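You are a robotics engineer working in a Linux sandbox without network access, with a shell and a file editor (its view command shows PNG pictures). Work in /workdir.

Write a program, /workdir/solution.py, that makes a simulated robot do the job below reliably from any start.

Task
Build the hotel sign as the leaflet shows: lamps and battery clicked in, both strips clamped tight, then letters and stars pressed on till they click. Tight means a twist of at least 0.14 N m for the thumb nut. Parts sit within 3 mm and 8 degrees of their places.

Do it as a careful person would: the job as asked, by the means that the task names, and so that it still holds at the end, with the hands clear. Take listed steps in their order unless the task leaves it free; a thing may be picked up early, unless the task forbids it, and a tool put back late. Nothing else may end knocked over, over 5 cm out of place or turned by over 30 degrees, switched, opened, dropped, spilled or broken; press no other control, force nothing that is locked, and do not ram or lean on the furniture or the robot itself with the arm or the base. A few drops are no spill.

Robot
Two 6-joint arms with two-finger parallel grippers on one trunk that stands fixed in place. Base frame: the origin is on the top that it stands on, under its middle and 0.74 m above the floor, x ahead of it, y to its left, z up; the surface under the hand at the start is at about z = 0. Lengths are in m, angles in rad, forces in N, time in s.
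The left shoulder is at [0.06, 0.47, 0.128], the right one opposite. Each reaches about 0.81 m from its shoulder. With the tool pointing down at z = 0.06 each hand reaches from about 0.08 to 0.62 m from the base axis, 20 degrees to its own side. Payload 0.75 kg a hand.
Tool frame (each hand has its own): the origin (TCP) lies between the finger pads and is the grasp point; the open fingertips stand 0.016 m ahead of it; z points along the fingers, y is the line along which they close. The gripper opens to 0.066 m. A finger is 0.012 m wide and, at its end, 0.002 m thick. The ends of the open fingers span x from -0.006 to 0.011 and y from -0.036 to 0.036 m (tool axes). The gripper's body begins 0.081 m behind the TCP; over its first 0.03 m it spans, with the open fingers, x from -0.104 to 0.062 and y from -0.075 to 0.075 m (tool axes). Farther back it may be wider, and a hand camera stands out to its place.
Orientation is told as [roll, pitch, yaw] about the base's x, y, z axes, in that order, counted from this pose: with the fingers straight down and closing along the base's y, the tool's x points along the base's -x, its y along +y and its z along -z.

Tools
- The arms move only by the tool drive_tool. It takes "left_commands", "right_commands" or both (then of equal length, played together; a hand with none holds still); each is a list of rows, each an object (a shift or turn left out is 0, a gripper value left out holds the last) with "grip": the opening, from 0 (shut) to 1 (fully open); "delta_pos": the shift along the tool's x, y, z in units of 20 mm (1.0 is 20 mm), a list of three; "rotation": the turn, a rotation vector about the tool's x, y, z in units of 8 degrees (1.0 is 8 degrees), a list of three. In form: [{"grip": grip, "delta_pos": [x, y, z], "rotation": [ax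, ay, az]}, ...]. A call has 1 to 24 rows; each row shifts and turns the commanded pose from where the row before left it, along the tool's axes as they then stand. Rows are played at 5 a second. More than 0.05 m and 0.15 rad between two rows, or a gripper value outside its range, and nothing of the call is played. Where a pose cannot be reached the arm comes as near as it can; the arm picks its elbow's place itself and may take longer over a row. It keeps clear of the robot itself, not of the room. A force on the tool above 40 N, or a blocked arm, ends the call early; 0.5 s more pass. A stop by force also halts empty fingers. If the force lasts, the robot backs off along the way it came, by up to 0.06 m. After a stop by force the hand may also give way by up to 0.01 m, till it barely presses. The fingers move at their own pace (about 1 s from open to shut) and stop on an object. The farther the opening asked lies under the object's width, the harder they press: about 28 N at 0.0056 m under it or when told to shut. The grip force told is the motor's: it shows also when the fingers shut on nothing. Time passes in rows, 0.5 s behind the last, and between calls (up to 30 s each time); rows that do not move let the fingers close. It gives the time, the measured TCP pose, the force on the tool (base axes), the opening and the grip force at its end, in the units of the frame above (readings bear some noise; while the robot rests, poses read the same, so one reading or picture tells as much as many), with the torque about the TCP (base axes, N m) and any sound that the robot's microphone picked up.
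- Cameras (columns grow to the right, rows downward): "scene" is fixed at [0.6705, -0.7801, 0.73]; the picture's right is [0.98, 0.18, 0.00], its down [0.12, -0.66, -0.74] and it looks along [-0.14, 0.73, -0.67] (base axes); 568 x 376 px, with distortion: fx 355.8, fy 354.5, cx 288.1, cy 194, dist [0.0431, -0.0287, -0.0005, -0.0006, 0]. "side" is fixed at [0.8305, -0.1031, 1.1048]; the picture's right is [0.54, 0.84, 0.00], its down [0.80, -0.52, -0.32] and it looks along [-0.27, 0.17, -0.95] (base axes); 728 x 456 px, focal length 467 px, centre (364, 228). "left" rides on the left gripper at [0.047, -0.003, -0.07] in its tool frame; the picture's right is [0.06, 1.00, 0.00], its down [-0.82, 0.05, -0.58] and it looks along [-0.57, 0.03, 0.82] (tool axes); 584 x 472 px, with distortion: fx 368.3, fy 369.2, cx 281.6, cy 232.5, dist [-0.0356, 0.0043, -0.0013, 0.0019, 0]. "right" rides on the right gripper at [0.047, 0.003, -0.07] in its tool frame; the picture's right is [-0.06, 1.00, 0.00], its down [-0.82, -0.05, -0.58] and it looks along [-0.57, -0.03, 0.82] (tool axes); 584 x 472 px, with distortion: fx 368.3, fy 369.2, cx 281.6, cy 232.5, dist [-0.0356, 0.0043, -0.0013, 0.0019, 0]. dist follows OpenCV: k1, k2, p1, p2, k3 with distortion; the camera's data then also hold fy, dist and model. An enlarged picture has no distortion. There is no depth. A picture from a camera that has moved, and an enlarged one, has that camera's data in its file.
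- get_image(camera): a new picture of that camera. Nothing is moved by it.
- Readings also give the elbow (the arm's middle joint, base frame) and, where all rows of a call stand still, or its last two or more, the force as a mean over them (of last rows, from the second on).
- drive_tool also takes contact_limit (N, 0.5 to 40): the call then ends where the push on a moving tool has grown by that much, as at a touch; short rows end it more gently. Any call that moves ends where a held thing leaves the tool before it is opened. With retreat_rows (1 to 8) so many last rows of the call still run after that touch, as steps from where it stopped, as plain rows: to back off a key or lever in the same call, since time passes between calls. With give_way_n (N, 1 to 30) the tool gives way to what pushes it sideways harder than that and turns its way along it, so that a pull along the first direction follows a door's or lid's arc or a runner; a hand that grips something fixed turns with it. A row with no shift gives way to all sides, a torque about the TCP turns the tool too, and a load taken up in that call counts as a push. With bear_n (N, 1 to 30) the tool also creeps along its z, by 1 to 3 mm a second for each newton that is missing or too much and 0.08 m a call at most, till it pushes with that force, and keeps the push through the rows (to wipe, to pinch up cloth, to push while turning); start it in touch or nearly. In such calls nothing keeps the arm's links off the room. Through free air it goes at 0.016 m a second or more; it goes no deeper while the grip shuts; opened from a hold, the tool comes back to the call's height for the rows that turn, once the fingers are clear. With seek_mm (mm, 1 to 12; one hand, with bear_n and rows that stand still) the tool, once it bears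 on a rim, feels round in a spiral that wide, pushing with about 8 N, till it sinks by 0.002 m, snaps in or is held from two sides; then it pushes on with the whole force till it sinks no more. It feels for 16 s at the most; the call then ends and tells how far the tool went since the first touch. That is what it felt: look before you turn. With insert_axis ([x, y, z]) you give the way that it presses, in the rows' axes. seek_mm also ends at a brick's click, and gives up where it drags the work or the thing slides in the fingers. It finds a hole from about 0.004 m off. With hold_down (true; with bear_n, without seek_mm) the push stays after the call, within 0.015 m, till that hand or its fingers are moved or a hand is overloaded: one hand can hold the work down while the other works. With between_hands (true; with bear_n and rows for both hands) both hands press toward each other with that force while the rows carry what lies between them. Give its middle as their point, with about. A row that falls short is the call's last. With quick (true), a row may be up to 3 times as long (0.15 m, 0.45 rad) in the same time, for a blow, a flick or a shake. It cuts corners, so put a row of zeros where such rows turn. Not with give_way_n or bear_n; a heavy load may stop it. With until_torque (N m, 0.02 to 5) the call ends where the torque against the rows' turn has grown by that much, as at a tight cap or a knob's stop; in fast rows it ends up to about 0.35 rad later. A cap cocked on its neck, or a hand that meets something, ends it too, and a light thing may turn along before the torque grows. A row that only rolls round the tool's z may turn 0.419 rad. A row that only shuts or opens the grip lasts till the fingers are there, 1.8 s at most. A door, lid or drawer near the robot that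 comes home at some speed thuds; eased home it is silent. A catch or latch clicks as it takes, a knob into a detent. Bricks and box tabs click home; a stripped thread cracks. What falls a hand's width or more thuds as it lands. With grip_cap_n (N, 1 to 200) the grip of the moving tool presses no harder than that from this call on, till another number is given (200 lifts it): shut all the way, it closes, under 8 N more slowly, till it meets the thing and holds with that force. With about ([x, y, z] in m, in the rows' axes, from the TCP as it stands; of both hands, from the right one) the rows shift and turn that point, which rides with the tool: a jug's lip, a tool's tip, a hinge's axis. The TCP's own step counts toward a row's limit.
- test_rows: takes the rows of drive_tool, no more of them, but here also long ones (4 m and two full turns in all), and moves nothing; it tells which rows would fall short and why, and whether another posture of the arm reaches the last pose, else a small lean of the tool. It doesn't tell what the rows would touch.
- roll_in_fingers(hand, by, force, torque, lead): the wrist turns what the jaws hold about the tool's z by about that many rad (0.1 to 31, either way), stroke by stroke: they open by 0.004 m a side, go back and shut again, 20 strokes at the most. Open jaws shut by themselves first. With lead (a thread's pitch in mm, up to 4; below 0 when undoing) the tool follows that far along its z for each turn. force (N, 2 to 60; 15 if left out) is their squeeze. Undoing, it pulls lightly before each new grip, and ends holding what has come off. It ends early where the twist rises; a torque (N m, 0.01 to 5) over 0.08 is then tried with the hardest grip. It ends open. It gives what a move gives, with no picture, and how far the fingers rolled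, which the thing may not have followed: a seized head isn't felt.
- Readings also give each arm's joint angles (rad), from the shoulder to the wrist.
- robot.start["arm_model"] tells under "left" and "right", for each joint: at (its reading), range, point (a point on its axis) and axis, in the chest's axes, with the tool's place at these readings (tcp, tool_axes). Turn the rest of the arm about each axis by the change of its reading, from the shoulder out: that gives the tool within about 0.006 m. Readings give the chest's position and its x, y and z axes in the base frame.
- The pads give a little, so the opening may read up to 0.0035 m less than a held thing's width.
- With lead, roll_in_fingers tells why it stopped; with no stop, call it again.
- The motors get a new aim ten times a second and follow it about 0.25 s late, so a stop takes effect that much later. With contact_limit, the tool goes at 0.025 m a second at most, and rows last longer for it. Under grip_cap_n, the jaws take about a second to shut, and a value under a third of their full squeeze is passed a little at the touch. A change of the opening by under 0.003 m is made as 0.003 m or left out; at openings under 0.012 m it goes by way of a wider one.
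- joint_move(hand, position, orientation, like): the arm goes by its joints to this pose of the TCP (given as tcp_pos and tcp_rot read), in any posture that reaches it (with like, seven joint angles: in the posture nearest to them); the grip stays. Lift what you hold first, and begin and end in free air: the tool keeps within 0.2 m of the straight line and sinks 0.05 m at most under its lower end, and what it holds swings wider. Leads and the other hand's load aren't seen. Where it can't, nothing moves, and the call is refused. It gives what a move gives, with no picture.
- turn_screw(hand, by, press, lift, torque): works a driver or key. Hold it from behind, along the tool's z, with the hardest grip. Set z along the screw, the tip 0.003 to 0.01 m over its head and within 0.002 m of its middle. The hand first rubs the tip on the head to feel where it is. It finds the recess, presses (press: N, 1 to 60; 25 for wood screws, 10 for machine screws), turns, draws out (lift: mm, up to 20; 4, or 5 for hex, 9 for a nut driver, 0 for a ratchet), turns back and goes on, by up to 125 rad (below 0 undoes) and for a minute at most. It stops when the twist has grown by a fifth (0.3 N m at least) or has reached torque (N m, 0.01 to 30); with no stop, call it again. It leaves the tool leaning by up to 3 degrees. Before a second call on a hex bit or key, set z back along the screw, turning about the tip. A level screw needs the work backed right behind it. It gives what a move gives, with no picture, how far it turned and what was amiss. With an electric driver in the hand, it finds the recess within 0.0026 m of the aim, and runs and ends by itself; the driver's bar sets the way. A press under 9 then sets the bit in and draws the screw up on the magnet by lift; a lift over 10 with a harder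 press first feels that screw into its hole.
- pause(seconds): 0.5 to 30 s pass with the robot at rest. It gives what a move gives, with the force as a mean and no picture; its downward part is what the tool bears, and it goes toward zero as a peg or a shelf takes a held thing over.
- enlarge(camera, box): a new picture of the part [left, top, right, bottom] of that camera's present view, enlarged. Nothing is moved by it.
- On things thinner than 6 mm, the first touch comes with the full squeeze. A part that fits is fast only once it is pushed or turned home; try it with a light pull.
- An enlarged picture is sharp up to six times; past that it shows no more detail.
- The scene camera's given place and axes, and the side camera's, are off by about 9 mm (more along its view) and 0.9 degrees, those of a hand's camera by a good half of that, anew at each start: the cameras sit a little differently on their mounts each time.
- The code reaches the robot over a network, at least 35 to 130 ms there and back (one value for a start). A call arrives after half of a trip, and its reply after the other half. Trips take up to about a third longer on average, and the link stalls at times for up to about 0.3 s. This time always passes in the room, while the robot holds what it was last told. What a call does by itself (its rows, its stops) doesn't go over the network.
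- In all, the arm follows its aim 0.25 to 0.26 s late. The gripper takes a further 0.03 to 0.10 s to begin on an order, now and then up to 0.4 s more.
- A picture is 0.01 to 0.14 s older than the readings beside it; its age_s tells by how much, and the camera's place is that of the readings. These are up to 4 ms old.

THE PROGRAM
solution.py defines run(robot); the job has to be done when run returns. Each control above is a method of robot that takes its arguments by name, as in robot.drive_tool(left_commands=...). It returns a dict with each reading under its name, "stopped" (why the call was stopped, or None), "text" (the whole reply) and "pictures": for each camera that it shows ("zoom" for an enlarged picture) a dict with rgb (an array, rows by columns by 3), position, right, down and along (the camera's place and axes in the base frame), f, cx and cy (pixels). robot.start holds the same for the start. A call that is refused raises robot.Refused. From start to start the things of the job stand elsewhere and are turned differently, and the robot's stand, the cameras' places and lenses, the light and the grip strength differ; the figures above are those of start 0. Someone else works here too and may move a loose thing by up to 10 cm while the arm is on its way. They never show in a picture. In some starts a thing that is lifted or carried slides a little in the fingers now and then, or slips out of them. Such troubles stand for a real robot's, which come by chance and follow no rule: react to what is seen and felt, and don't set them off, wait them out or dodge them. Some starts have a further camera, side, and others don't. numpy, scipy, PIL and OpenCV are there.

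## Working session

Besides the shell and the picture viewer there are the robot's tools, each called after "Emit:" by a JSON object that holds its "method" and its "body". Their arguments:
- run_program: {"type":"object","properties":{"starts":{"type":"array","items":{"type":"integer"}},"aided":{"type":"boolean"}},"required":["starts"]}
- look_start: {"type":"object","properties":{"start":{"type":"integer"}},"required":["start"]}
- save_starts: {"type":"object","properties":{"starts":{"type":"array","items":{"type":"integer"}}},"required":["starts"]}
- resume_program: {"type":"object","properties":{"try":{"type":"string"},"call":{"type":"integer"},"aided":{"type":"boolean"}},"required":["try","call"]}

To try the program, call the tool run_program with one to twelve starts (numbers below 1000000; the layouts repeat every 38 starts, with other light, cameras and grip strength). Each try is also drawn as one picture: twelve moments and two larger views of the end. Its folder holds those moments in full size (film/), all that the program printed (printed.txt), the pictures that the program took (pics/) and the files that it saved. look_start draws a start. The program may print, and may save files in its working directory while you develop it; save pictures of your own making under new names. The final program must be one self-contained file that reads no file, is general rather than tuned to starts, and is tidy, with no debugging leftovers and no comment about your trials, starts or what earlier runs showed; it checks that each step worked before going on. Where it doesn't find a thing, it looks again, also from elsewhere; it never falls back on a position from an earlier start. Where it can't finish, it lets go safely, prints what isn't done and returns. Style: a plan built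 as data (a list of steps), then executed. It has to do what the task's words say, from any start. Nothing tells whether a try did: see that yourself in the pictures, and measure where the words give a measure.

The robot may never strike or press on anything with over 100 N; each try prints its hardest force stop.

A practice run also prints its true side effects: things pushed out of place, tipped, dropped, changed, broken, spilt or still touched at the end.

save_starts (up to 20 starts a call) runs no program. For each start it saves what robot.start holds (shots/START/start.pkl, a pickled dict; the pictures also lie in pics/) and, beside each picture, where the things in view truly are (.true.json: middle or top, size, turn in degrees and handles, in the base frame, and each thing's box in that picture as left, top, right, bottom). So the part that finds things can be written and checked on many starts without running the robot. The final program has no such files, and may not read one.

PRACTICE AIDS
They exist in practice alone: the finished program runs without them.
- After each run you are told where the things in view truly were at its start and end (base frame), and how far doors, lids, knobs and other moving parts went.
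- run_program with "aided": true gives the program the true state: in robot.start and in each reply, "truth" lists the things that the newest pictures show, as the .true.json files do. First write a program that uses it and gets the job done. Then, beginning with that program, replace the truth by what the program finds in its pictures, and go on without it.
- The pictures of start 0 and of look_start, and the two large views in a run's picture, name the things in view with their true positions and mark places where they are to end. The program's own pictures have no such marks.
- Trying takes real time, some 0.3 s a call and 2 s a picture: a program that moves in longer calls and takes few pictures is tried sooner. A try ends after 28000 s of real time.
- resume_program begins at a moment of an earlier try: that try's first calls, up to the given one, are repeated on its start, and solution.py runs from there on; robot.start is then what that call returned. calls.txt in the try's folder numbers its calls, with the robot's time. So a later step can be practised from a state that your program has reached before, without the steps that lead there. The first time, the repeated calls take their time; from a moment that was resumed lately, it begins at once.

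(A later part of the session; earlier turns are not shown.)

```bash
cd /workdir && cat src/d_models.py && sed -n 260,501p src/i_build.py && cat src/j_run.py
```

```text
# ---------------------------------------------------------------- the kit (mm; z = 0 is a thing's underside)

FLOOR, RIM, STRIP, BAR = 6.2, 22, 5, 8
ROW, END = 35, 131
LAMP_PLACES = ((-76, -ROW), (0, -ROW), (76, -ROW), (-30, ROW))
BATTERY_PLACE = (62, ROW)
LETTER_X = dict(zip("HOTEL", (-92, -46, 0, 46, 92)))
STAR_X = (-60, 0, 60)
BORNE = {"letter strip": list(LETTER_X.items()), "star strip": [("star", x) for x in STAR_X]}
OUTLINES = {
    "H": [(-17, -20), (-7, -20), (-7, -4.5), (7, -4.5), (7, -20), (17, -20),
          (17, 20), (7, 20), (7, 4.5), (-7, 4.5), (-7, 20), (-17, 20)],
    "O": box(-17, 17, -20, 20, 6),
    "T": [(-5, -20), (5, -20), (5, 10), (17, 10), (17, 20), (-17, 20), (-17, 10), (-5, 10)],
    "E": [(-17, -20), (17, -20), (17, -11), (-7, -11), (-7, -4.5), (12, -4.5),
          (12, 4.5), (-7, 4.5), (-7, 11), (17, 11), (17, 20), (-17, 20)],
    "L": [(-17, -20), (17, -20), (17, -10), (-7, -10), (-7, 20), (-17, 20)],
}
SOCKETS = {
    **dict.fromkeys(("lamp", "H", "O"), ((-12, 0), (12, 0))), "battery": ((-19, 0), (19, 0)), "star": ((0, 0),),
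    "T": ((0, 15), (0, -13)), "E": ((-12, 12), (-12, -12)), "L": ((-12, 12), (9, -15)),
}
O_HOLE = box(-7, 7, -11, 11)[::-1]
LETTERING = (
    [(-25.7, -5), (-18, -5), (-18, -3), (-23.1, -3), (-23.1, 5), (-25.7, 5)],
    [(-17.2, -5), (-9, -5), (-9, -3), (-14.7, -3), (-14.7, -0.8), (-9.5, -0.8), (-9.5, 1), (-14.7, 1),
     (-14.7, 3), (-9.1, 3), (-9.1, 5), (-17.2, 5)],
    [(-8, -5), (-3, -5), (-0.3, -3.7), (1, -1.2), (1, 1.2), (-0.3, 3.7), (-3, 5), (-8, 5)],
    [(-5.5, 3), (-3.2, 2.9), (-1.7, 1.2), (-1.7, -1.2), (-3.2, -2.9), (-5.5, -3)],
    [(9, -5.2), (11.5, -4.3), (12.6, -1.8), (11.6, 0.9), (8, 1.8), (12, 2.8), (9.3, 5.1), (6.4, 3.8),
     (5.2, 0), (6.3, -4)],
    [(20, -5), (22.7, -5), (26.1, 5), (23.6, 5), (21.4, -2.6), (19.1, 5), (16.6, 5)],
)


def socketed(s, kind):
    """Add to a shape the holes in the underside of a part."""
    for x, y in SOCKETS[kind]:
        for a, b, out in s.sides(ring(x, y, 4.3, 5) if kind == "star" else ring(x, y, 2.4)):
            s.edge((*a, 0), (*b, 0), -UP, out, DARK, printed=True, step=0.8)
    return s


def case_shape():
    s = Shape(3).prism(box(-142, 142, -61, 61), 6, RIM, DARK, crease=0.2, foot=0.5, weight=0.4)
    for side in (-1, 1):
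        channel = box(-121, 121, ROW * side - 22, ROW * side + 22)
        s.prism(channel[::-1], FLOOR, RIM, DARK, crease=0.3, foot=0).mark(channel, FLOOR, LIGHT)
        for y in (ROW * side - 6, ROW * side + 6):
            s.mark(box(-118, 118, y - 1.5, y + 1.5), FLOOR, ORANGE)
    for (x, y), half in [(p, 12) for p in LAMP_PLACES] + [(BATTERY_PLACE, 19)]:
        for k in (-half, half):
            s.prism(ring(x + k, y, 2.5, 10), FLOOR, FLOOR + 6, DARK, crease=0, step=1)
    for outline in LETTERING:
        s.mark(outline, RIM, LIGHT, step=1)
    for x in (-END, END):
        s.prism(ring(x, 0, 2.9, 10), RIM, 46.5, LIGHT, step=1.5)
        for y in (-ROW, ROW):
            s.prism(ring(x, y, 2.5, 10), RIM, 35, ANY, weight=0.5, step=1.5)
    return s


def letter_shape(letter):
    """The glossy sides mirror what a letter stands on, so its top edges count most."""
    s = Shape(1.2, bevel=0.24 * (letter != "O"))
    for outline in [OUTLINES[letter]] + [O_HOLE] * (letter == "O"):
        s.prism(outline, 0, 14, RED, crease=1, foot=0.45)
    return socketed(s, letter)


def lamp_shape(colour):
    s = Shape(1.2).prism(box(-21, 21, -9, 9, 3), 0, 12.7, colour)
    for x in (-13, 0, 13):
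        s.prism(ring(x, 0, 3.8, 16), 12.7, 13.3, YELLOW, crease=0)
    return socketed(s, "lamp")


def battery_shape():
    s = Shape(1.2).prism(box(-28, 28, -14, 14, 3), 0, 15, (-0.55, 0, 0.85))
    for row in s.rows:
        row[12:15] *= abs(row[0]) > 8.2 * MM
    for k in (-1, 1):
        s.edge((8.2 * k, -14, 15), (8.2 * k, 14, 15), UP, (-k, 0, 0), BLUE, printed=True)
    return socketed(s, "battery")


def bar_shape(colour, hole):
    s = Shape(1.5).prism(box(-10, 10, -58, 58), 0, BAR, colour)
    for y in (-ROW, 0, ROW):
        s.mark(ring(0, y, 3.5, 16), BAR, hole)
    return s


def printed(s, kind, x, z):
    """Add to a shape the print that shows where a letter or a star goes."""
    if kind == "star":
        return s.mark(ring(x, 0, 19.8, 10, 9.8), z, (0.8, 0.5, -0.3), step=1.2)
    for outline in (O_HOLE, box(-17, 17, -20, 20)) if kind == "O" else (OUTLINES[kind],):
        s.mark(np.array(outline) + (x, 0), z, PINK, step=1.5)
    return s


def strip_shape(kind, colour, hole):
    s = Shape(2).prism(box(-141, 141, -25, 25), 0, STRIP, colour)
    for x in (-END, END):
        s.mark(ring(x, 0, 3.4, 16), STRIP, hole)
    for part, x in BORNE[kind]:
        printed(s, part, x, STRIP)
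    return s


def board_shape(rails=()):
    s = Shape(5).prism(box(-150, 150, -125, 125), 0, 6, (0.8, 0.1, -0.9), crease=0, foot=0.3)
    for x, y in rails:
        s.solid(box(x - 5, x + 5, -120, y), 16)
    return s


def leaflet_shape():
    """The card in its own plane: its rim and its two large pictures of the sign."""
    s, middle, scale = Shape(3).solid(box(0, 1, 0, 1), 0), np.array([101.4, 46.4]), 0.568
    s.mark(box(-210, 210, 0, 297), 0, LIGHT, step=6).mark(box(33, 168.7, 40.4, 78.8), 0, DARK)
    s.mark([(-161, 62), (-47, 41.7), (-35.5, 62.5), (-153, 82.2)], 0, DARK)
    s.edge((-174.4, 38.4, 0), (-44.5, 13.4, 0), UP, (-0.19, -0.98, 0), DARK, printed=True)
    for letter, x in LETTER_X.items():
        s.mark(middle + scale * (np.array(OUTLINES[letter]) + (x, -ROW)), 0, (0, -0.7, -0.7), weight=0.3)
    for x in STAR_X:
        s.mark(middle + scale * ring(x, ROW, 20, 10, 10), 0, ORANGE, weight=0.3)
    return s


def finger_shape(opening):
    """The edges of the two fingers in the tool's frame; the opening is in mm."""
    s = Shape(1).solid(box(0, 1, 0, 1), -1000)
    for k in (-1, 1):
        front, back, heel, ridge = ((x, k * (opening / 2 + y), z) for x, y, z in FINGER)
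        s.edge(front, back, -UP, (0, -k, 0), DARK, printed=True, step=0.7)
        s.edge(back, heel, -UP, (0, -k, 0), DARK, printed=True)
        s.edge(front, ridge, -UP, (1, 0, 0), DARK, printed=True)
    return s.done()


RAILED = ("letter strip", "star strip", "bar")
ON_TRAY = RAILED + ("battery", "nut")
TRAY = board_shape(((-110, 120), (-25, 120), (100, 20))).done()
FINGER = ((9.2, 0, 15.5), (-1.1, 0, 15.5), (-15, 3.65, -25), (15.1, 14.1, -15))
TIP = np.array([4.0, 0, 15.5]) * MM
SHAPES = {
    "case": case_shape().done(),
    "leaflet": leaflet_shape().done(),
    "board": board_shape().done(),
    "lamp": lamp_shape(WHITE).done(),
    "battery": battery_shape().done(),
    "letter strip": strip_shape("letter strip", WHITE, DARK).done(),
    "star strip": strip_shape("star strip", BLUE, ANY).done(),
    "bar": bar_shape(WHITE, DARK).done(),
    "nut": Shape(1).prism(ring(0, 0, 10.9, 24), 0, 14, DARK).mark(ring(0, 0, 3.5, 16), 14, ANY).done(),
    "star": socketed(Shape(1.2, bevel=0.14).prism(ring(0, 0, 19, 10, 9.5), 0, 12, ANY, crease=1), "star").done(),
    **{letter: letter_shape(letter).done() for letter in OUTLINES},
}
PRINTS = {kind: printed(Shape(1).solid(box(0, 1, 0, 1), 0), kind, 0, 0).done() for kind in (*OUTLINES, "star")}

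# How each of the small parts is turned upside down with its outline staying the same, or nearly.
FLIPS = {kind: frame(DOWN, UP * SHAPES[kind].top) for kind in (*SOCKETS, "nut")}
FLIPS["E"] = flat(0, 0, 0, math.pi) @ FLIPS["E"]
FLIPS["L"] = flat(3 * MM, -3 * MM, 0, -math.pi / 2) @ FLIPS["L"]

# Bars and lamps are bright while they lie, but may look dark under the gripper.
HANDLED = {**SHAPES, "bar": bar_shape(ANY, ANY).done(), "lamp": lamp_shape(ANY).done()}
        wrist = hand.q[3:5] + np.linalg.solve(hand.levers(middle)[:2, 3:5], (target[:3, 3] - middle)[:2])
        for lanes in SCRUB:
            if hand.rub(wrist + lanes)["stopped"] or (hand.pose @ hand.hold)[2, 3] < middle[2] - 2 * MM:
                break
        hand.sink(middle, 4 * MM)

    def misjudged(self, hand, target):
        """A part that stands level on top of its pegs is at a known height. If it is seen at another, its
        distance from the camera is misjudged, and so it is seen this far beside its true place."""
        seen = inv(target) @ hand.load.pose
        ray = seen[:3, 3] - (inv(target) @ hand.pose @ hand.mount)[:3, 3]
        error = np.clip(seen[2, 3] - ENTRY[hand.load.kind][0] * MM, -1.5 * MM, 3 * MM)
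        return error * ray[:2] / ray[2] * (tilt_of(seen) < 4 * DEG)

    def press(self, hand, point, forces, stuck=lambda force: False):
        """Push a point of the tool down, harder and harder till the click, and keep the tool from tipping."""
        upright, extra, firmer = hand.pose[:3, :3], np.zeros(3), np.zeros(3)
        for force in forces:
            if "snap" in hand.heard or hand.reply["stopped"] or stuck(force):
                break
            tipped = rlog(upright @ hand.pose[:3, :3].T)
            firmer += 0.5 * tipped
            hand.bear(apply(hand.pose, point), UP * force + extra, tipped + firmer)
            extra += 0.6 * (UP * force - hand.force)
        hand.bear(apply(hand.pose, point), UP * 4, rlog(upright @ hand.pose[:3, :3].T) * ("snap" not in hand.heard))

    def press_held(self, hand, target, most):
        """Press the held part down, with more than this force only if it has begun to go onto its pegs."""
        def stuck(force):
            hand.load.pose = hand.pose @ hand.hold
            return force > most and self.heights(hand.load, target)[1] > ENTRY[hand.load.kind][2] * MM

        self.press(hand, TIP, (13, 20, 26, 32, 37), stuck)

    def thumb(self, hand, thing, seat, spot, most):
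        """Press on the top of a part that is on its pegs, with the lower edge of the shut fingertips."""
        target = self.see_laid(hand, thing, seat, 5.5 * MM)
        R, spot = (target @ inv(hand.hold))[:3, :3], np.r_[np.array(spot) * MM, thing.shape.top]
        edge = TIP + (np.clip(-R[2, 0] / (6 * DEG), -1, 1) * 5 * MM, 0, 0)
        hand.glide(frame(R, apply(thing.pose, spot) + UP * 0.02 - R @ edge), grip=32 * MM)
        self.see_laid(hand, thing, seat, 5.5 * MM)
        hand.grip(0)
        hand.glide(frame(R, apply(thing.pose, spot) + UP * 5 * MM - R @ edge), step=0.008)
        for _ in range(4):
            point = apply(hand.pose, edge)
            miss = apply(thing.pose, spot) + UP * 2 * MM - point
            if norm(miss * (1, 1, 0.5)) < 1.2 * MM:
                break
            hand.inch(point, miss)
        self.press(hand, edge, (13, 22, 30, most))
        self.rise(hand)

    def keep(self, thing, seat):
        self.world.things.remove(thing)
        self.expected[thing.kind] -= 1
        self.world.build(self.world.built + [(thing.kind, seat)])

    # the steps

    def see_laid(self, hand, thing, seat, most):
        """Check that a part that was let go lies at most this high over its seat; gives the seat's frame."""
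        if hand.width < 30 * MM or thing.kind in LAID:
            hand.spread()
        view, loose = hand.look(), spread((1, 1, 3), (1, 1, 0.5))
        fit = view.track(thing.shape, self.case.pose @ above(seat, max(most - 4 * MM, 0)), NEAR + loose)
        thing.pose = fit.pose
        view.hide(thing.hull(view))
        camera, target = view.camera, self.see_seat(hand, view, thing.kind, seat)
        thing.pose = view.camera @ inv(camera) @ fit.pose
        aside = norm((inv(target) @ thing.pose)[:2, 3])
        if fit.support < 0.5 or aside > 2.5 * MM or self.heights(thing, target)[1] > most:
            raise Trouble(f"the {thing.kind} hasn't come down on its seat")
        return target

    def click(self, kind, seat):
        hand, seat = self.fetch(kind, seat)
        thing, hand.heard = hand.load, ""
        self.enter(hand, seat)
        self.let_go(hand)
        for spot, most in zip(THUMB.get(kind, [(0, 0)]) * 4, (42, 48, 54, 60)):
            if "snap" not in hand.heard:
                self.thumb(hand, thing, seat, spot, most)
        if "snap" not in hand.heard:
            self.see_laid(hand, thing, seat, 1.3 * MM)
        self.keep(thing, seat)

    def lay(self, kind, seat):
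        hand, seat = self.fetch(kind, seat)
        thing = hand.load
        self.enter(hand, seat)
        self.let_go(hand)
        off = inv(self.see_laid(hand, thing, seat, (8 if kind == "nut" else 4.5) * MM)) @ thing.pose
        self.keep(thing, seat @ (flat(0, 0, off[2, 3]) if kind == "nut" else level(off, 0)))

    def see_nut(self, hand, seat):
        """Where the fingertips should be to turn the nut, and how high the nut stands over its seat."""
        view, (_, last) = hand.look(), self.world.built[-1]
        nut = Thing("nut", self.case.pose @ last)
        nut.pose = view.track(nut.shape, nut.pose, NEAR + spread((0.5, 0.5, 1.5), 0)).pose
        view.hide(nut.hull(view))
        camera, target = view.camera, self.see_seat(hand, view, "nut", seat)
        height = (inv(target) @ view.camera @ inv(camera) @ nut.pose)[2, 3]
        self.world.build(self.world.built[:-1] + [("nut", above(seat, max(height, 0)))])
        return target[:3, 3] + UP * NUT_GRIP, height

    def tighten(self, kind, seat):
        relief = self.world.relief()
        hand = min(self.hands, key=lambda h: self.spindle(h, self.case.pose @ seat, relief)[1])
        q, cost = self.spindle(hand, self.case.pose @ seat, relief)
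        if not np.isfinite(cost):
            raise OutOfReach("no hand can turn the nut where it is")
        self.scene = apply(self.case.pose, seat[:3, 3])
        (first, last), upright = q[[0, -1], 5] - hand.error[5], hand.fk(q[0])
        self.travel(hand, above(upright, 0.06))
        hand.spread()
        self.see_seat(hand, hand.look(), "case", np.eye(4), anew=True)
        for height in (0.025, 0.002):
            goal, R = self.see_nut(hand, seat)[0], upright[:3, :3]
            hand.glide(frame(R, goal + UP * height - R @ SPINDLE), grip=32 * MM, step=0.015)
        for _ in range(math.ceil(70 / (last - first))):
            for _ in range(3):
                goal, height = self.see_nut(hand, seat)
                point = apply(hand.pose, SPINDLE)
                if norm((goal - point) * (1, 1, 0.55)) < 1.4 * MM:
                    break
                hand.inch(point, goal - point)
            hand.grip(0)
            tight = self.twist(hand, last)
            hand.grip(32 * MM)
            if tight:
                self.rise(hand)
                if height > 2.5 * MM:
                    raise Trouble("the nut is stiff but not down")
                return self.world.build(self.world.built[:-1] + [(kind, seat)])
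            for _ in range(3):
                if hand.tip[2] < goal[2] - 3.5 * MM:
                    hand.inch(hand.tip, UP * (goal[2] - hand.tip[2]))
            hand.roll(first, SPINDLE)
        raise Trouble("the nut doesn't come tight")

    def check_nut(self, hand):
        if abs(hand.width - 21 * MM) > 3 * MM:
            raise Trouble("the fingers have no hold of the nut")

    def twist(self, hand, last):
        """Turn the nut till the wrist is at its end or it is tight, which is then told."""
        self.check_nut(hand)
        hand.roll(last, SPINDLE, until_torque=SNUG)
        for _ in range(20):
            self.check_nut(hand)
            if hand.torque > TIGHT or hand.q[5] > last - 0.1:
                break
            hand.roll(hand.q[5] + 0.2, SPINDLE)
        tight = hand.torque > TIGHT
        if hand.torque > 0.1:
            hand.roll(hand.q[5], SPINDLE)
        return tight

    def bring(self, jobs, *later, shunned=()):
        """Drag the case to where the hands reach the places of these parts with ease."""
        for k in range(8):
            drag = self.case_drag(jobs, list(later), shunned, 0.5 + 0.5 * k)
            if not drag:
                return
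            self.drag(*drag)

    def drag(self, hand, hold, width, path):
        start, opening = self.case.pose, min(width + 12 * MM, OPEN)
        self.scene = start[:3, 3]
        self.travel(hand, above(start @ hold, CLEAR))
        hand.spread()
        case = self.see_seat(hand, hand.look(), "case", np.eye(4), anew=True)
        if apart(start, case) > 0.015:
            return
        hand.glide(above(case @ hold, 0.028), grip=opening)
        self.come_down(hand, self.see_seat(hand, hand.look(), "case", np.eye(4)) @ hold, opening)
        hold = inv(self.case.pose) @ hand.pose
        hand.grip(0)
        behind = np.zeros(3)
        for part in np.array_split(path, math.ceil(len(path) / 5)) + [path[-1:]]:
            if abs(hand.width - width) > 5 * MM or hand.reply["stopped"] or apart(self.case.pose, path[-1]) < 4 * MM:
                break
            hand.glide(*shifted(part @ hold, behind + UP * 1.5 * MM), step=0.016)
            behind += (apply(part[-1] @ hold, TIP) - hand.tip) * (1, 1, 0)
            self.case.pose = level(hand.pose @ inv(hold), 0)
            self.see_case(hand, hand.look(), spread((2, 2, 1), (0.3, 0.3, 4)), 100, anew=False)
            if apart(self.case.pose, part[-1]) > 0.025:
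                break
        hand.grip(min(hand.width + 12 * MM, OPEN))
        self.rise(hand)
        self.look_at_case(hand)

    def look_at_case(self, hand):
        for slant in (25, 40, 10):
            for view in self.peek(hand, self.case.pose[:3, 3], 0.25, slant * DEG):
                if self.see_case(hand, view, spread((5, 5, 1), (0.3, 0.3, 5)), 20) is not None:
                    return
        raise Trouble("the case can't be made out")

    def clear(self):
        for hand in self.hands:
            self.park(hand)

    # after trouble

    def set_aside(self, hand):
        """Put down what a hand holds: on a free spot, where it came from, or else right below the hand."""
        thing = hand.load
        hand.grip(0)
        if hand.width > 3 * MM:
            hand.held = hand.width
            self.rise(hand)
            relief = self.world.relief(thing)
            _, _, pose, _ = self.onward(hand, thing, inv(hand.hold)[None], np.array([hand.width]), np.zeros(1), None)
            for pose in [pose] * (pose is not None) + [thing.origin]:
                free = (relief.height(apply(pose, thing.shape.point), 1) < pose[2, 3] + 5 * MM).all()
                if free and np.isfinite(relief.cost(hand, above(pose, 3 * MM) @ inv(hand.hold), hand.width)):
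                    return self.put(hand, pose)
            P = np.vstack([apply(hand.pose @ hand.hold, thing.shape.point), hand.tip])
            hand.glide(shifted(hand.pose, -UP * (P[:, 2] - relief.height(P, 1)).min()), step=0.008)
        self.scene = hand.tip
        self.let_go(hand)
        self.world.things.remove(thing)

    def recover(self):
        """Empty the hands and look again at the case and at the place where things went wrong."""
        self.failed, self.trying = self.failed + self.trying, []
        for hand in self.hands:
            if hand.load:
                self.set_aside(hand)
            elif hand.tip[2] < CLEAR - 0.01:
                self.let_go(hand)
        if not self.world.of("case"):
            return
        self.look_at_case(self.nearer(self.case.middle))
        for distance, slant in ((0.27, 27), (0.22, 5), (0.22, 40)):
            self.seek(self.scene * (1, 1, 0), distance, slant * DEG, True)
            if not any(n > 0 for kind, n in self.missing().items() if kind not in FURNITURE):
                return
        for kind in self.expected:
            if kind not in FURNITURE:
                self.hunt(kind, self.scene, 6, True)


# ---------------------------------------------------------------- the plan

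Step = namedtuple("Step", "title skill arguments")


def make_plan():
    def places(kind, z, *xys):
        return [(kind, flat(x * MM, y * MM, z * MM)) for x, y in xys]

    lamps, battery = places("lamp", FLOOR, *LAMP_PLACES), places("battery", FLOOR, BATTERY_PLACE)
    strips = places("letter strip", RIM, (0, -ROW)) + places("star strip", RIM, (0, ROW))
    bars = places("bar", RIM + STRIP, (-END, 0), (END, 0))
    nuts = places("nut", RIM + STRIP + BAR, (-END, 0), (END, 0))
    letters = [job for letter, x in LETTER_X.items() for job in places(letter, RIM + STRIP, (x, -ROW))]
    stars = places("star", RIM + STRIP, *((x, ROW) for x in STAR_X))
    return [
        Step("look round", Builder.look_round, ()),
        Step("set the case within reach", Builder.bring, (lamps, battery + strips + bars + nuts, letters + stars)),
        *(Step("click in a lamp", Builder.click, job) for job in lamps),
        Step("set the case within reach", Builder.bring, (battery + strips + bars + nuts, letters + stars)),
        *(Step("click in the battery", Builder.click, job) for job in battery),
        *(Step(f"lay on the {job[0]}", Builder.lay, job) for job in strips),
        *(Step("lay on a clamp bar", Builder.lay, job) for job in bars),
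        *(step for job in nuts for step in (Step("put on a thumb nut", Builder.lay, job),
                                            Step("tighten that nut", Builder.tighten, job))),
        Step("set the case within reach", Builder.bring, (letters + stars,)),
        *(Step(f"press on the {job[0]}", Builder.click, job) for job in letters + stars),
        Step("take the hands away", Builder.clear, ()),
    ]


def perform(builder, step, tries=10):
    """Do a step, with a fresh look and a new try after each trouble; tells whether it got done."""
    trouble, shunned = None, []
    for _ in range(tries):
        try:
            if trouble:
                builder.recover()
            if isinstance(trouble, OutOfReach):
                shunned.append(builder.case.pose)
                builder.bring([step.arguments] * 3, shunned=shunned)
            step.skill(builder, *step.arguments)
            return True
        except (Trouble, builder.robot.Refused) as error:
            trouble = error
            print(f"{step.title}: {error}")
    return False


def run(robot):
    builder, plan = Builder(robot), make_plan()
    for k, step in enumerate(plan):
        if not perform(builder, step):
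            print("Not done:", "; ".join(s.title for s in plan[k:-1]))
            perform(builder, Step("let go", Builder.recover, ()), 2)
            perform(builder, plan[-1], 2)
            return
    print("The sign is built.")
```

```bash
cd /workdir && export PYTHONPATH=$PYTHONPATH:. && for s in 39 40 67 70 73 74; do echo "=== $s"; grep -v '^     ' runs/033_start$s/log.txt | cut -c1-170 | grep -B7 -A6 'TROUBLE' | grep -v 'case 0' | head -90; done | awk '/=== 40/{skip=0} {print}' | head -330
```

```text
=== 39
REFOUND [array([631.4, 417.9,   1.7,  13.9,  12.9]), array([449.2, 229.6,   6.1,  62.3,   0.2]), array([469.1, -92.7,  33.5, -41.9, 179. ])]
  stance [467.5 -92.2  32.3  38.1 179.7] v051
  route star [468 -92  32  38 180] ('left', 'lean', 46, 'open', 47, 'tip', [-3, 3, 6], 'elbow 0.93')
  thing 0.70 [468.8 -92.3  35.1  34.6 179.5] change [-0.9  0.9 -2.8 -0.1 -0.1 -0.2] v052
  thing 0.70 [469.9 -92.2  33.7  34.4 179. ] change [-0.6  0.9  1.4 -0.3 -0.4 -0.2] v053
  load 0.75 K [6.1 2.5 9. ] v054
  onward 20.9 ([312, 243, 18, 160, 90], 'REST', 'lean', -42, 'elbow 2.38') tip [-3.4  2.5  5.9] firm [0.]
!!! TROUBLE in put the arm was stopped on its way: stopped in row 23 (left hand): the held thing left the tool; the commanded pose is now the measured one v055
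!!! T the arm was stopped on its way: stopped in row 23 (left hand): the held thing left the tool; the commanded pose is now the measured one
  find {'star': 1} 
  shots v057
  find {'star': 1} 
  shots v058
--
  now [312.8 206.3  -1.5 178.7   0.6]
TURNED battery 1 picks 2 tries 0
STEP H call 321 cpu 94 MB 241
  route H [543 353  19 107 179] ('left', 'lean', -44, 'open', 55, 'tip', [-10, 0, 6], 'elbow 1.27')
  thing 0.71 [547.4 353.8   5.7  90.4   0.4] change [ 1.4 -4.7  0.5 -0.1 -0.3  1.1] v091
  thing 0.70 [543.6 351.4   4.5  90.6   0.1] change [-2.4  3.8 -1.3  0.1 -0.5  0.2] v092
  route H [544 351  18  46 180] ('left', 'lean', -33, 'open', 49, 'tip', [0, -2, 7], 'elbow 1.72')
!!! TROUBLE in see_thing the H isn't where it was v093
!!! T the H isn't where it was
  find {'H': 1} H [503 312   5 -88   0]
  shots v095
  confirm H True 0.71 [503.  311.9   5.6 -88.    0.8] v096
  confirm H True 0.70 [502.8 312.8   6.2 -87.8   0.7] v097
=== 40
  route star [ 511  303   14 -156  179] ('left', 'lean', 42, 'open', 47, 'tip', [-2, 3, 6], 'elbow 1.65')
  thing 0.83 [511.6 304.2  16.9 105.6 179.5] change [ 0.9  0.7 -2.4  0.5 -1.1 -1.4] v052
  thing 0.71 [511.4 304.   16.6  -2.7 179.1] change [-0.1 -0.3  0.2 -0.  -0.7  0.5] v053
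  load 0.81 K [ 5.7  2.5 11.7] v054
  onward 21.2 ([312, 418, 18, 60, 90], 'REST', 'lean', -46, 'elbow 1.96') tip [-1.3  2.4  4. ] firm [inf]
  stance [315.4 414.8  17.4  46.4  91. ] v055
  route star [315 415  17  46  91] ('left', 'lean', -49, 'open', 47, 'tip', [-2, 3, 6], 'elbow 2.22')
!!! TROUBLE in see_thing the star isn't where it was v056
!!! T the star isn't where it was
  find {'star': 1} star [305 411  25 154  90]
  shots v058
  confirm star True 0.71 [307.9 409.   19.3 154.6  90.1] v059
  stance [314.  416.8  15.8 -27.3  90.1] v060
--
  onward 4.8 ([513, 305, 7, 0, 0], 'REST', 'lean', -54, 'elbow 1.21') tip [-2.6 -2.   8.1] firm [0.4]
  confirm star True 0.70 [514.5 305.9   3.8   2.    0.5] v064
  now [514.5 305.9   3.8   2.    0.5]
TURNED star 1 picks 3 tries 1
STEP battery call 254 cpu 68 MB 233
  route battery [ 550 -307   23  -65  180] ('right', 'lean', 37, 'open', 43, 'tip', [-2, 0, 6], 'elbow 1.37')
  thing 0.59 [ 549.  -305.3    4.9   79.5    0.5] change [ 1.4  1.8 -3.6  0.2  0.6  0.9] v065
!!! TROUBLE in see_thing the battery isn't where it was v066
!!! T the battery isn't where it was
  confirm board False 0.55 [ 522.8 -385.5    2.3   -0.3    0.6] v068
  find {'board': 1} board [ 527 -342    1    0    0]
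  find {'battery': 1} battery [ 584 -314    6 -103    2]
  shots v069
--
  route L [572 169  21 140 180] ('left', 'lean', -43, 'open', 55, 'tip', [3, -12, 6], 'elbow 1.33')
  thing 0.62 [571.2 176.6   3.4 -64.    0.2] change [-3.9 -0.2 -3.4  0.5 -0.4 -0.3] v093
  thing 0.54 [570.6 175.9   3.1 -63.7   0.2] change [ 0.3 -0.8 -0.3 -0.1 -0.   0.4] v094
  load 0.86 K [ 3.  -0.  27.8] v095
  onward 20.3 ([300, 418, 20, 140, 90], 'REST', 'lean', 47, 'elbow 1.93') tip [  3.  -12.2   5.8] firm [inf]
  stance [295.  420.6  12.5 156.2  99.8] v096
  route L [284 411  13  49  80] ('left', 'lean', 44, 'open', 55, 'tip', [-9, 0, 7], 'elbow 2.08')
!!! TROUBLE in see_thing the L isn't where it was v097
!!! T the L isn't where it was
  find {'L': 1} L [277 419  11 -39  89]
  shots v099
  confirm L True 0.77 [275.1 418.7  17.7 -39.5  92.1] v100
  stance [ 283.8  425.5   17.4 -139.8   99.2] v101
  route L [272 418  13 -36  81] ('left', 'lean', 38, 'open', 25, 'tip', [-12, 4, 8], 'elbow 2.02')
!!! TROUBLE in see_thing the L isn't where it was v102
!!! T the L isn't where it was
  find {'L': 1} L [278 418   8 -43  89]
  shots v104
  confirm L True 0.58 [274.8 418.7   7.  -44.   94.7] v105
  stance [ 284.2  427.6    8.5 -123.2   88.2] v106
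  route L [274 418   6 -36  92] ('left', 'lean', -49, 'open', 25, 'tip', [-12, 4, 8], 'elbow 2.06')
!!! TROUBLE in see_thing the L isn't where it was v107
!!! T the L isn't where it was
  find {'L': 1} L [278 417   9 -43  89]
  shots v109
  confirm L True 0.57 [274.9 418.8   7.8 -44.5  94.6] v110
  stance [ 287.4  429.8   11.5 -142.2   95.9] v111
  route L [275 423   7 -40  84] ('left', 'lean', 38, 'open', 25, 'tip', [-12, 5, 8], 'elbow 2.00')
!!! TROUBLE in see_thing the L isn't where it was v112
!!! T the L isn't where it was
  find {'L': 1} L [278 417   7 -44  89]
  shots v114
  confirm L False 0.54 [278.3 416.8   7.4 -43.5  89.1] v115
  find {'L': 1} L [275 418  12  50  91]
  shots v116
  confirm L False 0.52 [274.9 418.1  12.1  50.3  90.9] v117
  find {'L': 1} L [276 437   7 136  88]
  shots v118
  confirm L True 0.65 [279.2 433.    6.9 133.4  87.4] v119
  stance [271.5 435.6   4.  132.8  87.9] v120
  route L [260 428   8  47  92] ('left', 'lean', -49, 'open', 55, 'tip', [-9, 0, 8], 'elbow 1.98')
!!! TROUBLE in see_thing the L isn't where it was v121
!!! T the L isn't where it was
  find {'L': 1} L [279 417   7 -44  89]
  shots v123
  confirm L False 0.43 [279.  416.5   6.5 -44.5  88.8] v124
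  find {'L': 1} L [282 431   2 140  91]
=== 67
  find {'lamp': 1} lamp [ 313  231   14 -154  179]
  shots v029
  confirm lamp True 0.72 [ 312.8  230.4   14.9 -136.9  179.7] v030
REFOUND [array([455.2, 357.6,   6.1, 164.9,   0.4]), array([389. , 311.1,   5.6,  82.8,   0.4]), array([664.1, 264. ,   3.9,  29.2,  12.2]), array([ 312.8,  230.4,   14.9
  stance [311.8 229.5  13.9 -85.9 178.8] v031
  route lamp [312 229  14 -86 179] ('left', 'lean', 43, 'open', 33, 'tip', [2, 0, 6], 'elbow 2.30')
  thing 0.71 [311.  229.3  14.2  85.  179.8] change [ 0.   0.8 -0.3 -1.2  0.2  0.5] v032
!!! TROUBLE in see_thing the lamp isn't where it was v033
!!! T the lamp isn't where it was
  find {'lamp': 1} lamp [311 327  15 -79 177]
  shots v035
  confirm lamp True 0.69 [310.8 325.4  14.2 -88.9 179.3] v036
  confirm lamp True 0.70 [310.4 326.4  13.6 -67.9 179.4] v037
--
  route star [ 536  369   16 -104  180] ('left', 'lean', 43, 'open', 47, 'tip', [-2, 3, 6], 'elbow 0.77')
  thing 0.78 [536.  369.2  17.3  27.2 179.5] change [ 0.3 -0.7 -1.4 -0.6 -0.5 -0.5] v059
  thing 0.75 [536.2 368.7  17.   68.  179.9] change [-0.3  0.5  0.2  0.4  0.1  0.1] v060
  load 0.72 K [ 7.2  2.5 12.9] v061
  onward 21.5 ([312, 230, 18, 180, 90], 'REST', 'lean', -47, 'elbow 2.32') tip [0.9 2.6 4. ] firm [inf]
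  stance [309.1 234.7  17.8 178.6  88.7] v062
  route star [309 235  18 179  89] ('left', 'lean', -46, 'open', 47, 'tip', [-2, 3, 6], 'elbow 1.44')
!!! TROUBLE in see_thing the star isn't where it was v063
!!! T the star isn't where it was
  find {'star': 1} star [460  45   6  46  34]
  shots v065
  confirm star False 0.37 [460.3  45.3   5.7  46.   33.8] v066
  find {'star': 1} star [324 232  19  -1  86]
=== 70
  route star [ 382  -88   35 -170  178] ('left', 'lean', -45, 'open', 39, 'tip', [4, -1, 6], 'elbow 1.14')
  thing 0.71 [382.1 -88.5  23.2  30.7   1.2] change [-0.3  0.4  0.3  0.4 -0.2 -0. ] v051
  thing 0.66 [381.5 -88.1  24.6  30.2   1. ] change [-0.4  0.6  1.4  0.3  0.3 -0.5] v052
  load 0.88 K [10.2  2.5 18.8] v053
  onward 19.6 ([463, 305, 23, 20, 100], 'REST', 'lean', 42, 'elbow 2.01') tip [ 3.2 -1.4  5.4] firm [inf]
  stance [460.6 306.7  19.4  11.6  96. ] v054
  route star [ 466  296   18 -141   84] ('left', 'lean', -41, 'open', 47, 'tip', [-4, -1, 6], 'elbow 1.93')
!!! TROUBLE in see_thing the star isn't where it was v055
!!! T the star isn't where it was
  find {'star': 1} star [461 307  19  11 180]
  shots v057
  confirm star True 0.90 [ 461.4  306.1   17.2 -138.5  179.8] v058
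  confirm star True 0.90 [461.5 305.   17.9 -25.2 180. ] v059
--
  find {'star': 1} star [ 461  307   19 -148  180]
  shots v061
  confirm star True 0.90 [ 461.5  305.7   17.5 -165.1  179.9] v062
REFOUND [array([491.6, 163.6,   7.2,  35.8,   0.1]), array([487.8, 374.3,   1.6,  46.7,  10.7]), array([ 461.5,  305.7,   17.5, -165.1,  179.9])]
  stance [ 461.1  305.2   17.  -120.7  179.8] v063
  route star [ 461  305   17 -121  180] ('left', 'lean', 33, 'open', 47, 'tip', [3, -1, 6], 'elbow 1.72')
  thing 0.83 [ 461.1  302.8   19.4 -125.5  179.3] change [ 1.4  2.  -2.4  0.4  0.4  0.6] v064
!!! TROUBLE in see_thing the star isn't where it was v065
!!! T the star isn't where it was
  find {'star': 1} star [466 208  16  49 179]
  shots v067
  confirm star True 0.73 [465.1 208.1  19.5 -85.9 179.6] v068
  confirm star True 0.71 [490.  375.7   4.4  48.5  16.8] v069
=== 73
  find {'board': 2} board [ 531 -332    0    0    0] | board [548 319  -1 175   0]
  find {'letter strip': 1, 'star strip': 1} letter strip [ 530 -341   16 -180    0] | star strip [ 531 -423   17 -180    0]
  find {'bar': 2, 'battery': 1, 'nut': 2, 'lamp': 4, 'H': 1, 'O': 1, 'T': 1, 'E': 1, 'L': 1, 'star': 3} bar [ 460 -277   16   90    1] | lamp [368 420  -1  71   0] | lamp
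  shots v008 v009 v010 v011 v012 v013 v014 v015 v016 v017 v018 v019
STEP lamp call 44 cpu 38 MB 237
  route lamp [368 420  13 -70 180] ('left', 'lean', -43, 'open', 33, 'tip', [2, 0, 6], 'elbow 1.84')
  thing 0.73 [366.7 420.3  -2.   71.    0.3] change [ 0.   1.2 -1.3 -0.4 -0.4  0.1] v020
!!! TROUBLE in see_thing the lamp isn't where it was v021
!!! T the lamp isn't where it was
  find {'lamp': 1} lamp [ 282  458    1 -118    1]
  shots v023
  confirm lamp True 0.73 [ 281.2  457.3   -0.2 -118.5    2.2] v024
  confirm lamp True 0.75 [394.9 364.    4.9   8.   13.1] v025
--
  confirm battery True 0.71 [361.6  17.6  -0.9 -60.6   1. ] v091
  now [361.6  17.6  -0.9 -60.6   1. ]
TURNED battery 1 picks 2 tries 0
STEP T call 361 cpu 93 MB 237
  route T [644 400  19 -60 180] ('left', 'lean', 43, 'open', 25, 'tip', [0, -2, 6], 'elbow 0.54')
  thing 0.70 [639.7 400.8   4.2   1.7   0.1] change [-4.   0.6 -1.1  0.3  0.3 -0.2] v092
  thing 0.65 [639.9 400.6   4.2   1.8   1.6] change [ 0.2 -0.3  0.1 -1.7  0.   0. ] v093
!!! TROUBLE in pick the fingers met something on their way down v094
!!! T the fingers met something on their way down
  shots v096
  confirm T True 0.59 [640.9 402.3   4.7   2.5   0.4] v097
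  now [640.9 402.3   4.7   2.5   0.4]
  route T [641 402  19  26 180] ('left', 'lean', -43, 'open', 25, 'tip', [0, -2, 6], 'elbow 0.59')
  thing 0.70 [640.1 402.6   2.8   1.8   0.8] change [-0.8  0.4 -1.9 -0.3  1.1 -0.7] v098
  thing 0.68 [640.1 401.6   3.4   1.7   0.6] change [-0.1 -1.   0.6  0.1 -0.1 -0.1] v099
!!! TROUBLE in see_load the T has slipped v100
!!! T the T has slipped
  onward 3.0 ([363, 118, 0, 0, 0], 'REST', 'lean', -43, 'elbow 1.84') tip [ 1.2 -2.5 10.7] firm [0.5]
  shots v102
  confirm T True 0.69 [364.2 120.9   1.3  -0.4   0.2] v103
  now [364.2 120.9   1.3  -0.4   0.2]
  route T [364 121  15   8 180] ('left', 'lean', -43, 'open', 25, 'tip', [0, -2, 6], 'elbow 1.82')
  thing 0.66 [363.6 121.3   0.3  -0.8   0.5] change [-0.6  0.4 -1.  -0.3  0.2 -0.4] v104
  thing 0.64 [364.5 120.9   0.8  -0.8   0.6] change [ 0.9 -0.4  0.5  0.1  0.1  0. ] v105
  load 0.94 K [14.4 -1.  22.8] v106
  onward 17.3 ([425, -7, 22, 0, 90], 'REST', 'lean', 46, 'elbow 1.21') tip [-0.2 -2.3  1.5] firm [inf]
  stance [427.8 -16.3  16.6   1.5  88.8] v107
  route T [427 -30  17 174  91] ('left', 'lean', 45, 'open', 25, 'tip', [0, -3, 8], 'elbow 1.22')
!!! TROUBLE in see_thing the T isn't where it was v108
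!!! T the T isn't where it was
  find {'T': 1} T [427 -30   2 179   1]
  shots v110
  confirm T True 0.69 [425.9 -31.5   1.2 179.    0.2] v111
  confirm T True 0.68 [426.2 -31.2   1.4 179.    0.1] v112
=== 74
  find {'lamp': 1} lamp [ 445 -196   24   32  104]
  shots v031
  confirm lamp True 0.71 [ 442.4 -195.7   19.3   31.5  104.7] v032
REFOUND [array([392. , 300.5,   5.6,  81.1,   0.5]), array([455.4, 132. ,   5.3,   0.5,   0.3]), array([339.6, 218.6,  -0.9,  86. ,   0.5]), array([ 442.4, -195.7,   19.3
  stance [ 443.4 -197.6    6.3   31.5  101.5] v033
  route lamp [ 443 -198    6   31  102] None
  confirm lamp False 0.53 [ 443.4 -197.6    6.3   31.5  101.5] v034
!!! TROUBLE in pick the lamp isn't where it seemed to be v035
!!! T the lamp isn't where it seemed to be
  find {'lamp': 1} lamp [ 458 -219    7   30    7]
  shots v037
  confirm lamp True 0.63 [ 459.3 -220.3   17.7   31.7   15.5] v038
  confirm lamp True 0.68 [ 462.7 -218.4   21.    31.5   15.4] v039
```

```bash
cd /workdir && cat tmp/t44.py; cat exp/dbg.py
```

```text
from dev import *
import re
def probe(v,kind,T):
    rising=T[:3,2]@unit(v.camera[:3,3]-T[:3,3])
    if abs(rising)<0.45: return None
    turned=v.track(SHAPES[kind],T@FLIPS[kind],spread(3,5))
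    under=turned.pose if rising>0 else T
    radii = (1.5, 6.5) if kind == "star" else (0.9, 3.8)
    P = np.array([[ring(x, y, radius) for radius in radii] for x, y in SOCKETS[kind]]) * MM
    uv = v.pixels(P @ np.eye(2, 3), under); uv = uv[v.usable(uv).all((1, 2))]
    if not len(uv): return None
    hole, face = v.sample(uv).max(-1).swapaxes(0,1); hole=np.median(hole,1); face=np.percentile(face,20,1)
    return (hole/face).max(),(hole/face).min(),len(uv),turned.support,rising
if __name__=='__main__':
  res={}
  for run in sorted(sum((glob.glob(a) for a in sys.argv[1:]),[])):
    kind=None
    for l in open(run+'/log.txt'):
        if l.startswith('  route'): kind=l.split('route ')[1].split(' [')[0]
        k=kind if l.startswith('  thing') else l.split('confirm ')[1].split(' True')[0] if l.startswith('  confirm') and 'True' in l else None
        if k in SOCKETS:
            n=l.split()[-1]; v,P=loadv(glob.glob(f'{run}/{n}_*.pkl')[0]); r=probe(v,k,P[0])
            if r:
                res.setdefault(k,[]).append(r)
                if r[0]<0.92 or r[4]<0: print(run,n,k,np.array(r),p4(P[0]),flush=True)
  for k,r in res.items():
    r=np.array(r); print(k,len(r),'ratio p50 %.2f p5 %.2f min %.2f'%(*np.percentile(r[:,0],(50,5)),r[:,0].min()),'single min %.2f'%r[:,1].min())


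import time, pickle, resource
_LOG=open('log.txt','w',buffering=1)
np.set_printoptions(precision=1,suppress=True,linewidth=220)
def log(*a): print(*a,file=_LOG)
def six(d): return np.r_[d[:3]/MM,d[3:]/DEG]
def p4(T): return np.r_[T[:3,3]/MM,yaw_of(T)/DEG,tilt_of(T)/DEG]
def ints(a): return np.round(a).astype(int)
def lean_of(T): return round(math.acos(np.clip(-T[2,2],-1,1))/DEG*(1 if T[2,0]>=0 else -1))
_CALLS=[0]; _DEPTH=[0]
def _note(s,tag,r,q0):
    n=s.name
    extra=[(k,v) for k,v in r.items() if not k.startswith(('left','right','chest','time','text','stopped','pictures','truth','stops so'))]
    log('    ',n[0],tag,'#%d'%_CALLS[0],'t',r['time'],'tip',s.tip*1000,'dq',ints((s.q-q0)*1000),'lag',ints((s.aim-s.q)*1000),'F',s.force,'Mz',r[n+'_moment'][2],'w %.1f'%(s.width*1000),r[n+'_gripper_force'],r['stopped'] or '',extra or '')
def _wrap(name):
    f=getattr(Hand,name)
    def g(s,*a,**k):
        q0=s.q; _DEPTH[0]+=1
        try: r=f(s,*a,**k)
        finally: _DEPTH[0]-=1
        if not _DEPTH[0]: _note(s,name,s.reply,q0)
        return r
    setattr(Hand,name,g)
for _n in ('jump','play','glide','inch','bear','roll','grip','sink','rub'): _wrap(_n)
_N=[0]; _LAST=[]
def shot(v,items,tag,keep=False):
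    im=np.clip(v.rgb,0,255).astype(np.uint8)[:,:,::-1].copy()
    free=v.free; v.free=getattr(v,'free0',free)
    _N[0]+=1
    pickle.dump(dict(png=cv2.imencode('.png',im)[1],f=v.f,c=v.c,free=cv2.imencode('.png',v.free)[1],camera=v.camera,poses=[T for _,T in items],built=_B[0].world.built if _B else []),open(f'v{_N[0]:03d}_{tag}.pkl','wb'))
    for shape,T in items:
        _,uv,n,col,w,J=v.edges(shape,T)
        if not len(uv): continue
        gap,clear=v.match(uv,n,col,2)
        for p,g,c in zip(uv,gap,clear):
            x,y=p.round().astype(int)
            cv2.rectangle(im,(x,y),(x,y),(0,255,0) if abs(g)<1 and c>0.4 else (255,0,255),-1)
    v.free=free
    cv2.imwrite(f'v{_N[0]:03d}_{tag}.jpg',im,[1,90]); return 'v%03d'%_N[0]
def dump(sc,name='world.pkl'):
    pickle.dump(dict(things=[(t.kind,t.pose,t.shape is TRAY) for t in sc.world.things],state=sc.calibration.state),open(name,'wb'))
def after(cls,name):
    def deco(h):
        f=getattr(cls,name)
        def g(s,*a,**k):
            try: r=f(s,*a,**k)
            except Trouble as e:
                if not hasattr(e,'seen'):
                    e.seen=1; log('!!! TROUBLE in',name,e,shot(_LAST[0],[(t.shape,t.pose) for t in _B[0].world.things],'trouble') if _LAST else '')
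                raise
            h(s,r,*a,**k); return r
        setattr(cls,name,g)
    return deco
_B=[]; _FIT=[]
@after(Hand,'look')
def _(s,v): _LAST[:]=[v]; v.free0=v.free.copy()
@after(View,'track')
def _(s,f,*a,**k): _FIT[:]=[f]
@after(World,'settle')
def _(s,f,*a,**k): _FIT[:]=[f]
@after(World,'find')
def _(s,out,views,wanted,*a,**k):
    if any(n>0 for n in wanted.values()): log('  find',{k:n for k,n in wanted.items() if n>0},' | '.join('%s %s'%(o.kind,ints(p4(o.pose))) for o in out))
@after(Scout,'find_all')
def _(s,r,views,*a,**k): log('  shots',*[shot(v,[(t.shape,t.pose) for t in s.world.things],'survey') for v in views])
_CS=['']
@after(Scout,'see_case')
def _(s,T,h,v,*a,**k):
    _CS[0]='case %.2f %s'%(_FIT[0].support,None if T is None else p4(T))
    if T is None or not h.load and k.get('anew',True): log('  ',_CS[0],'err',h.error/DEG,shot(v,[(s.case.shape,s.case.pose if T is None else T)],'case'))
@after(Scout,'confirm')
def _(s,r,thing): log('  confirm',thing.kind,r,'%.2f'%_FIT[0].support,p4(thing.pose),shot(_LAST[0],[(thing.shape,thing.pose)],'confirm'))
@after(Scout,'survey')
def _(s,r): dump(s)
@after(Planner,'route')
def _(s,r,thing,seat): log('  route',thing.kind,ints(p4(thing.pose)),r[0] and (r[0].name,'lean',lean_of(r[1]),'open',round(r[2]*1000),'tip',ints(apply(inv(thing.pose)@r[1],TIP)*1000).tolist(),'elbow %.2f'%r[0].ik(r[1])[2]))
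@after(Planner,'onward')
def _(s,r,hand,thing,holds,*a):
    if len(holds)==1: log('  onward %.1f'%r[0],r[2] is not None and (ints(p4(r[2])).tolist(),'SEAT' if r[3] is not None else 'REST','lean',lean_of(r[2]@holds[0]),'elbow %.2f'%hand.ik(r[2]@holds[0])[2]),'tip',apply(holds[0],TIP)*1000,'firm',firmness(thing.kind,holds))
@after(Planner,'case_drag')
def _(s,r,*a): log('  DRAG',ints(p4(s.case.pose)),r and ('->',ints(p4(r[3][-1])).tolist(),r[0].name,ints(apply(r[1],TIP)*1000).tolist(),'lean',lean_of(r[1]),len(r[3])))
@after(Builder,'see_thing')
def _(s,r,hand,thing): log('  thing %.2f'%_FIT[0].support,p4(thing.pose),'change',six(r),shot(_LAST[0],[(thing.shape,thing.pose)],'thing'))
@after(Builder,'see_load')
def _(s,v,hand,doubt=None):
    if doubt is not None: log('  load %.2f'%hand.support,'K',hand.hold[:3,3]*1000,shot(v,[(hand.load.shape,hand.load.pose)],'load'))
@after(Builder,'sight')
def _(s,T,hand,seat,anew=False):
    P=hand.pose@hand.hold
    log('  sight %.2f rel'%hand.support,six(offset(T,P)),'K',hand.hold[:3,3]*1000,_CS[0],shot(_LAST[0],[(hand.load.shape,P),(s.case.shape,T@inv(seat))],'sight'))
@after(Builder,'see_nut')
def _(s,r,hand,*a): log('  nut height %.1f'%(r[1]*1000),'miss',(r[0]-apply(hand.pose,SPINDLE))*1000,_CS[0],shot(_LAST[0],[(s.case.shape,s.case.pose)],'nut'))
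@after(Builder,'keep')
def _(s,r,thing,seat): log('  KEPT',thing.kind,p4(seat),shot(_LAST[0],[(s.case.shape,s.case.pose)],'kept'))
@after(Builder,'see_laid')
def _(s,T,hand,thing,*a): log('  laid rel',six(offset(T,thing.pose)),_CS[0],shot(_LAST[0],[(thing.shape,thing.pose)],'laid'))
for _n in ('thumb','pick','put','fetch','enter','click','lay','tighten','bring','drag','recover'): after(Builder,_n)(lambda *a,**k:None)
class _Counted:
    def __init__(s,r): s.r=r; s.start=r.start; s.Refused=r.Refused
    def __getattr__(s,n):
        f=getattr(s.r,n)
        def g(*a,**k):
            try: out=f(*a,**k)
            except s.Refused as e: log('!!! REFUSED',n,e); raise
            _CALLS[0]+=1; return out
        return g
def _save(b,k):
    r=b.robot; rel=b.world.reliefs; b.world.reliefs={}; b.robot=None
    for h in b.hands: h.robot=None
    st=dict(things=[(t.kind,t.pose,t.shape is TRAY,t.misses) for t in b.world.things],built=b.world.built,expected=b.expected,cal=(b.calibration.state,b.calibration.doubt,[b.calibration.last[h] for h in b.hands]),
        hands=[{k:v for k,v in h.__dict__.items() if k not in('reply','error')} for h in b.hands],step=k,calls=_CALLS[0])
    pickle.dump(st,open(f'step{k:02d}.pkl','wb')); b.robot=r; b.world.reliefs=rel
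    for h in b.hands: h.robot=r
def _restore(robot,f):
    st=pickle.load(open(f,'rb')); b=Builder.__new__(Builder); b.robot=robot; b.world=World(); b.scene=np.zeros(3); b.failed=[]; b.trying=[]; b.deeper=Counter(); b.expected=st['expected']
    for k,T,tr,m in st['things']:
        t=Thing(k,T); t.misses=m; b.world.things.append(t)
        if tr: t.shape=TRAY
    b.world.build(st['built']); hs=[]
    for d in st['hands']:
        h=Hand.__new__(Hand); h.__dict__.update(d); h.robot=robot; h.reply=dict(stopped=None); hs.append(h)
    b.hands=b.left,b.right=tuple(hs); c=b.calibration=Calibration(b.hands); c.state[:]=st['cal'][0]; c.doubt=st['cal'][1]; c.known=True; c.last=dict(zip(hs,st['cal'][2]))
    b.ease={h:Ease(h,b.world.of('leaflet')) for h in b.hands}
    _CALLS[0]=st['calls']; return b,st['step']
RESUME=None; STOP=99; TRIES=8
def run(robot):
    robot=_Counted(robot); plan=make_plan()
    b,k0=_restore(robot,RESUME) if RESUME else (Builder(robot),0)
    _B[:]=[b]
    for k,step in list(enumerate(plan))[k0:STOP]:
        if k: _save(b,k)
        log('STEP',k,step.title,'call',_CALLS[0],'t',max(h.reply.get('time',0) for h in b.hands),'cpu %.0f MB %.0f'%(time.process_time(),resource.getrusage(resource.RUSAGE_SELF).ru_maxrss/1024))
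        if not perform(b,step,TRIES): print('FAILED at',k,step.title); log('FAILED'); return
    log('DONE'); print('DONE')
```

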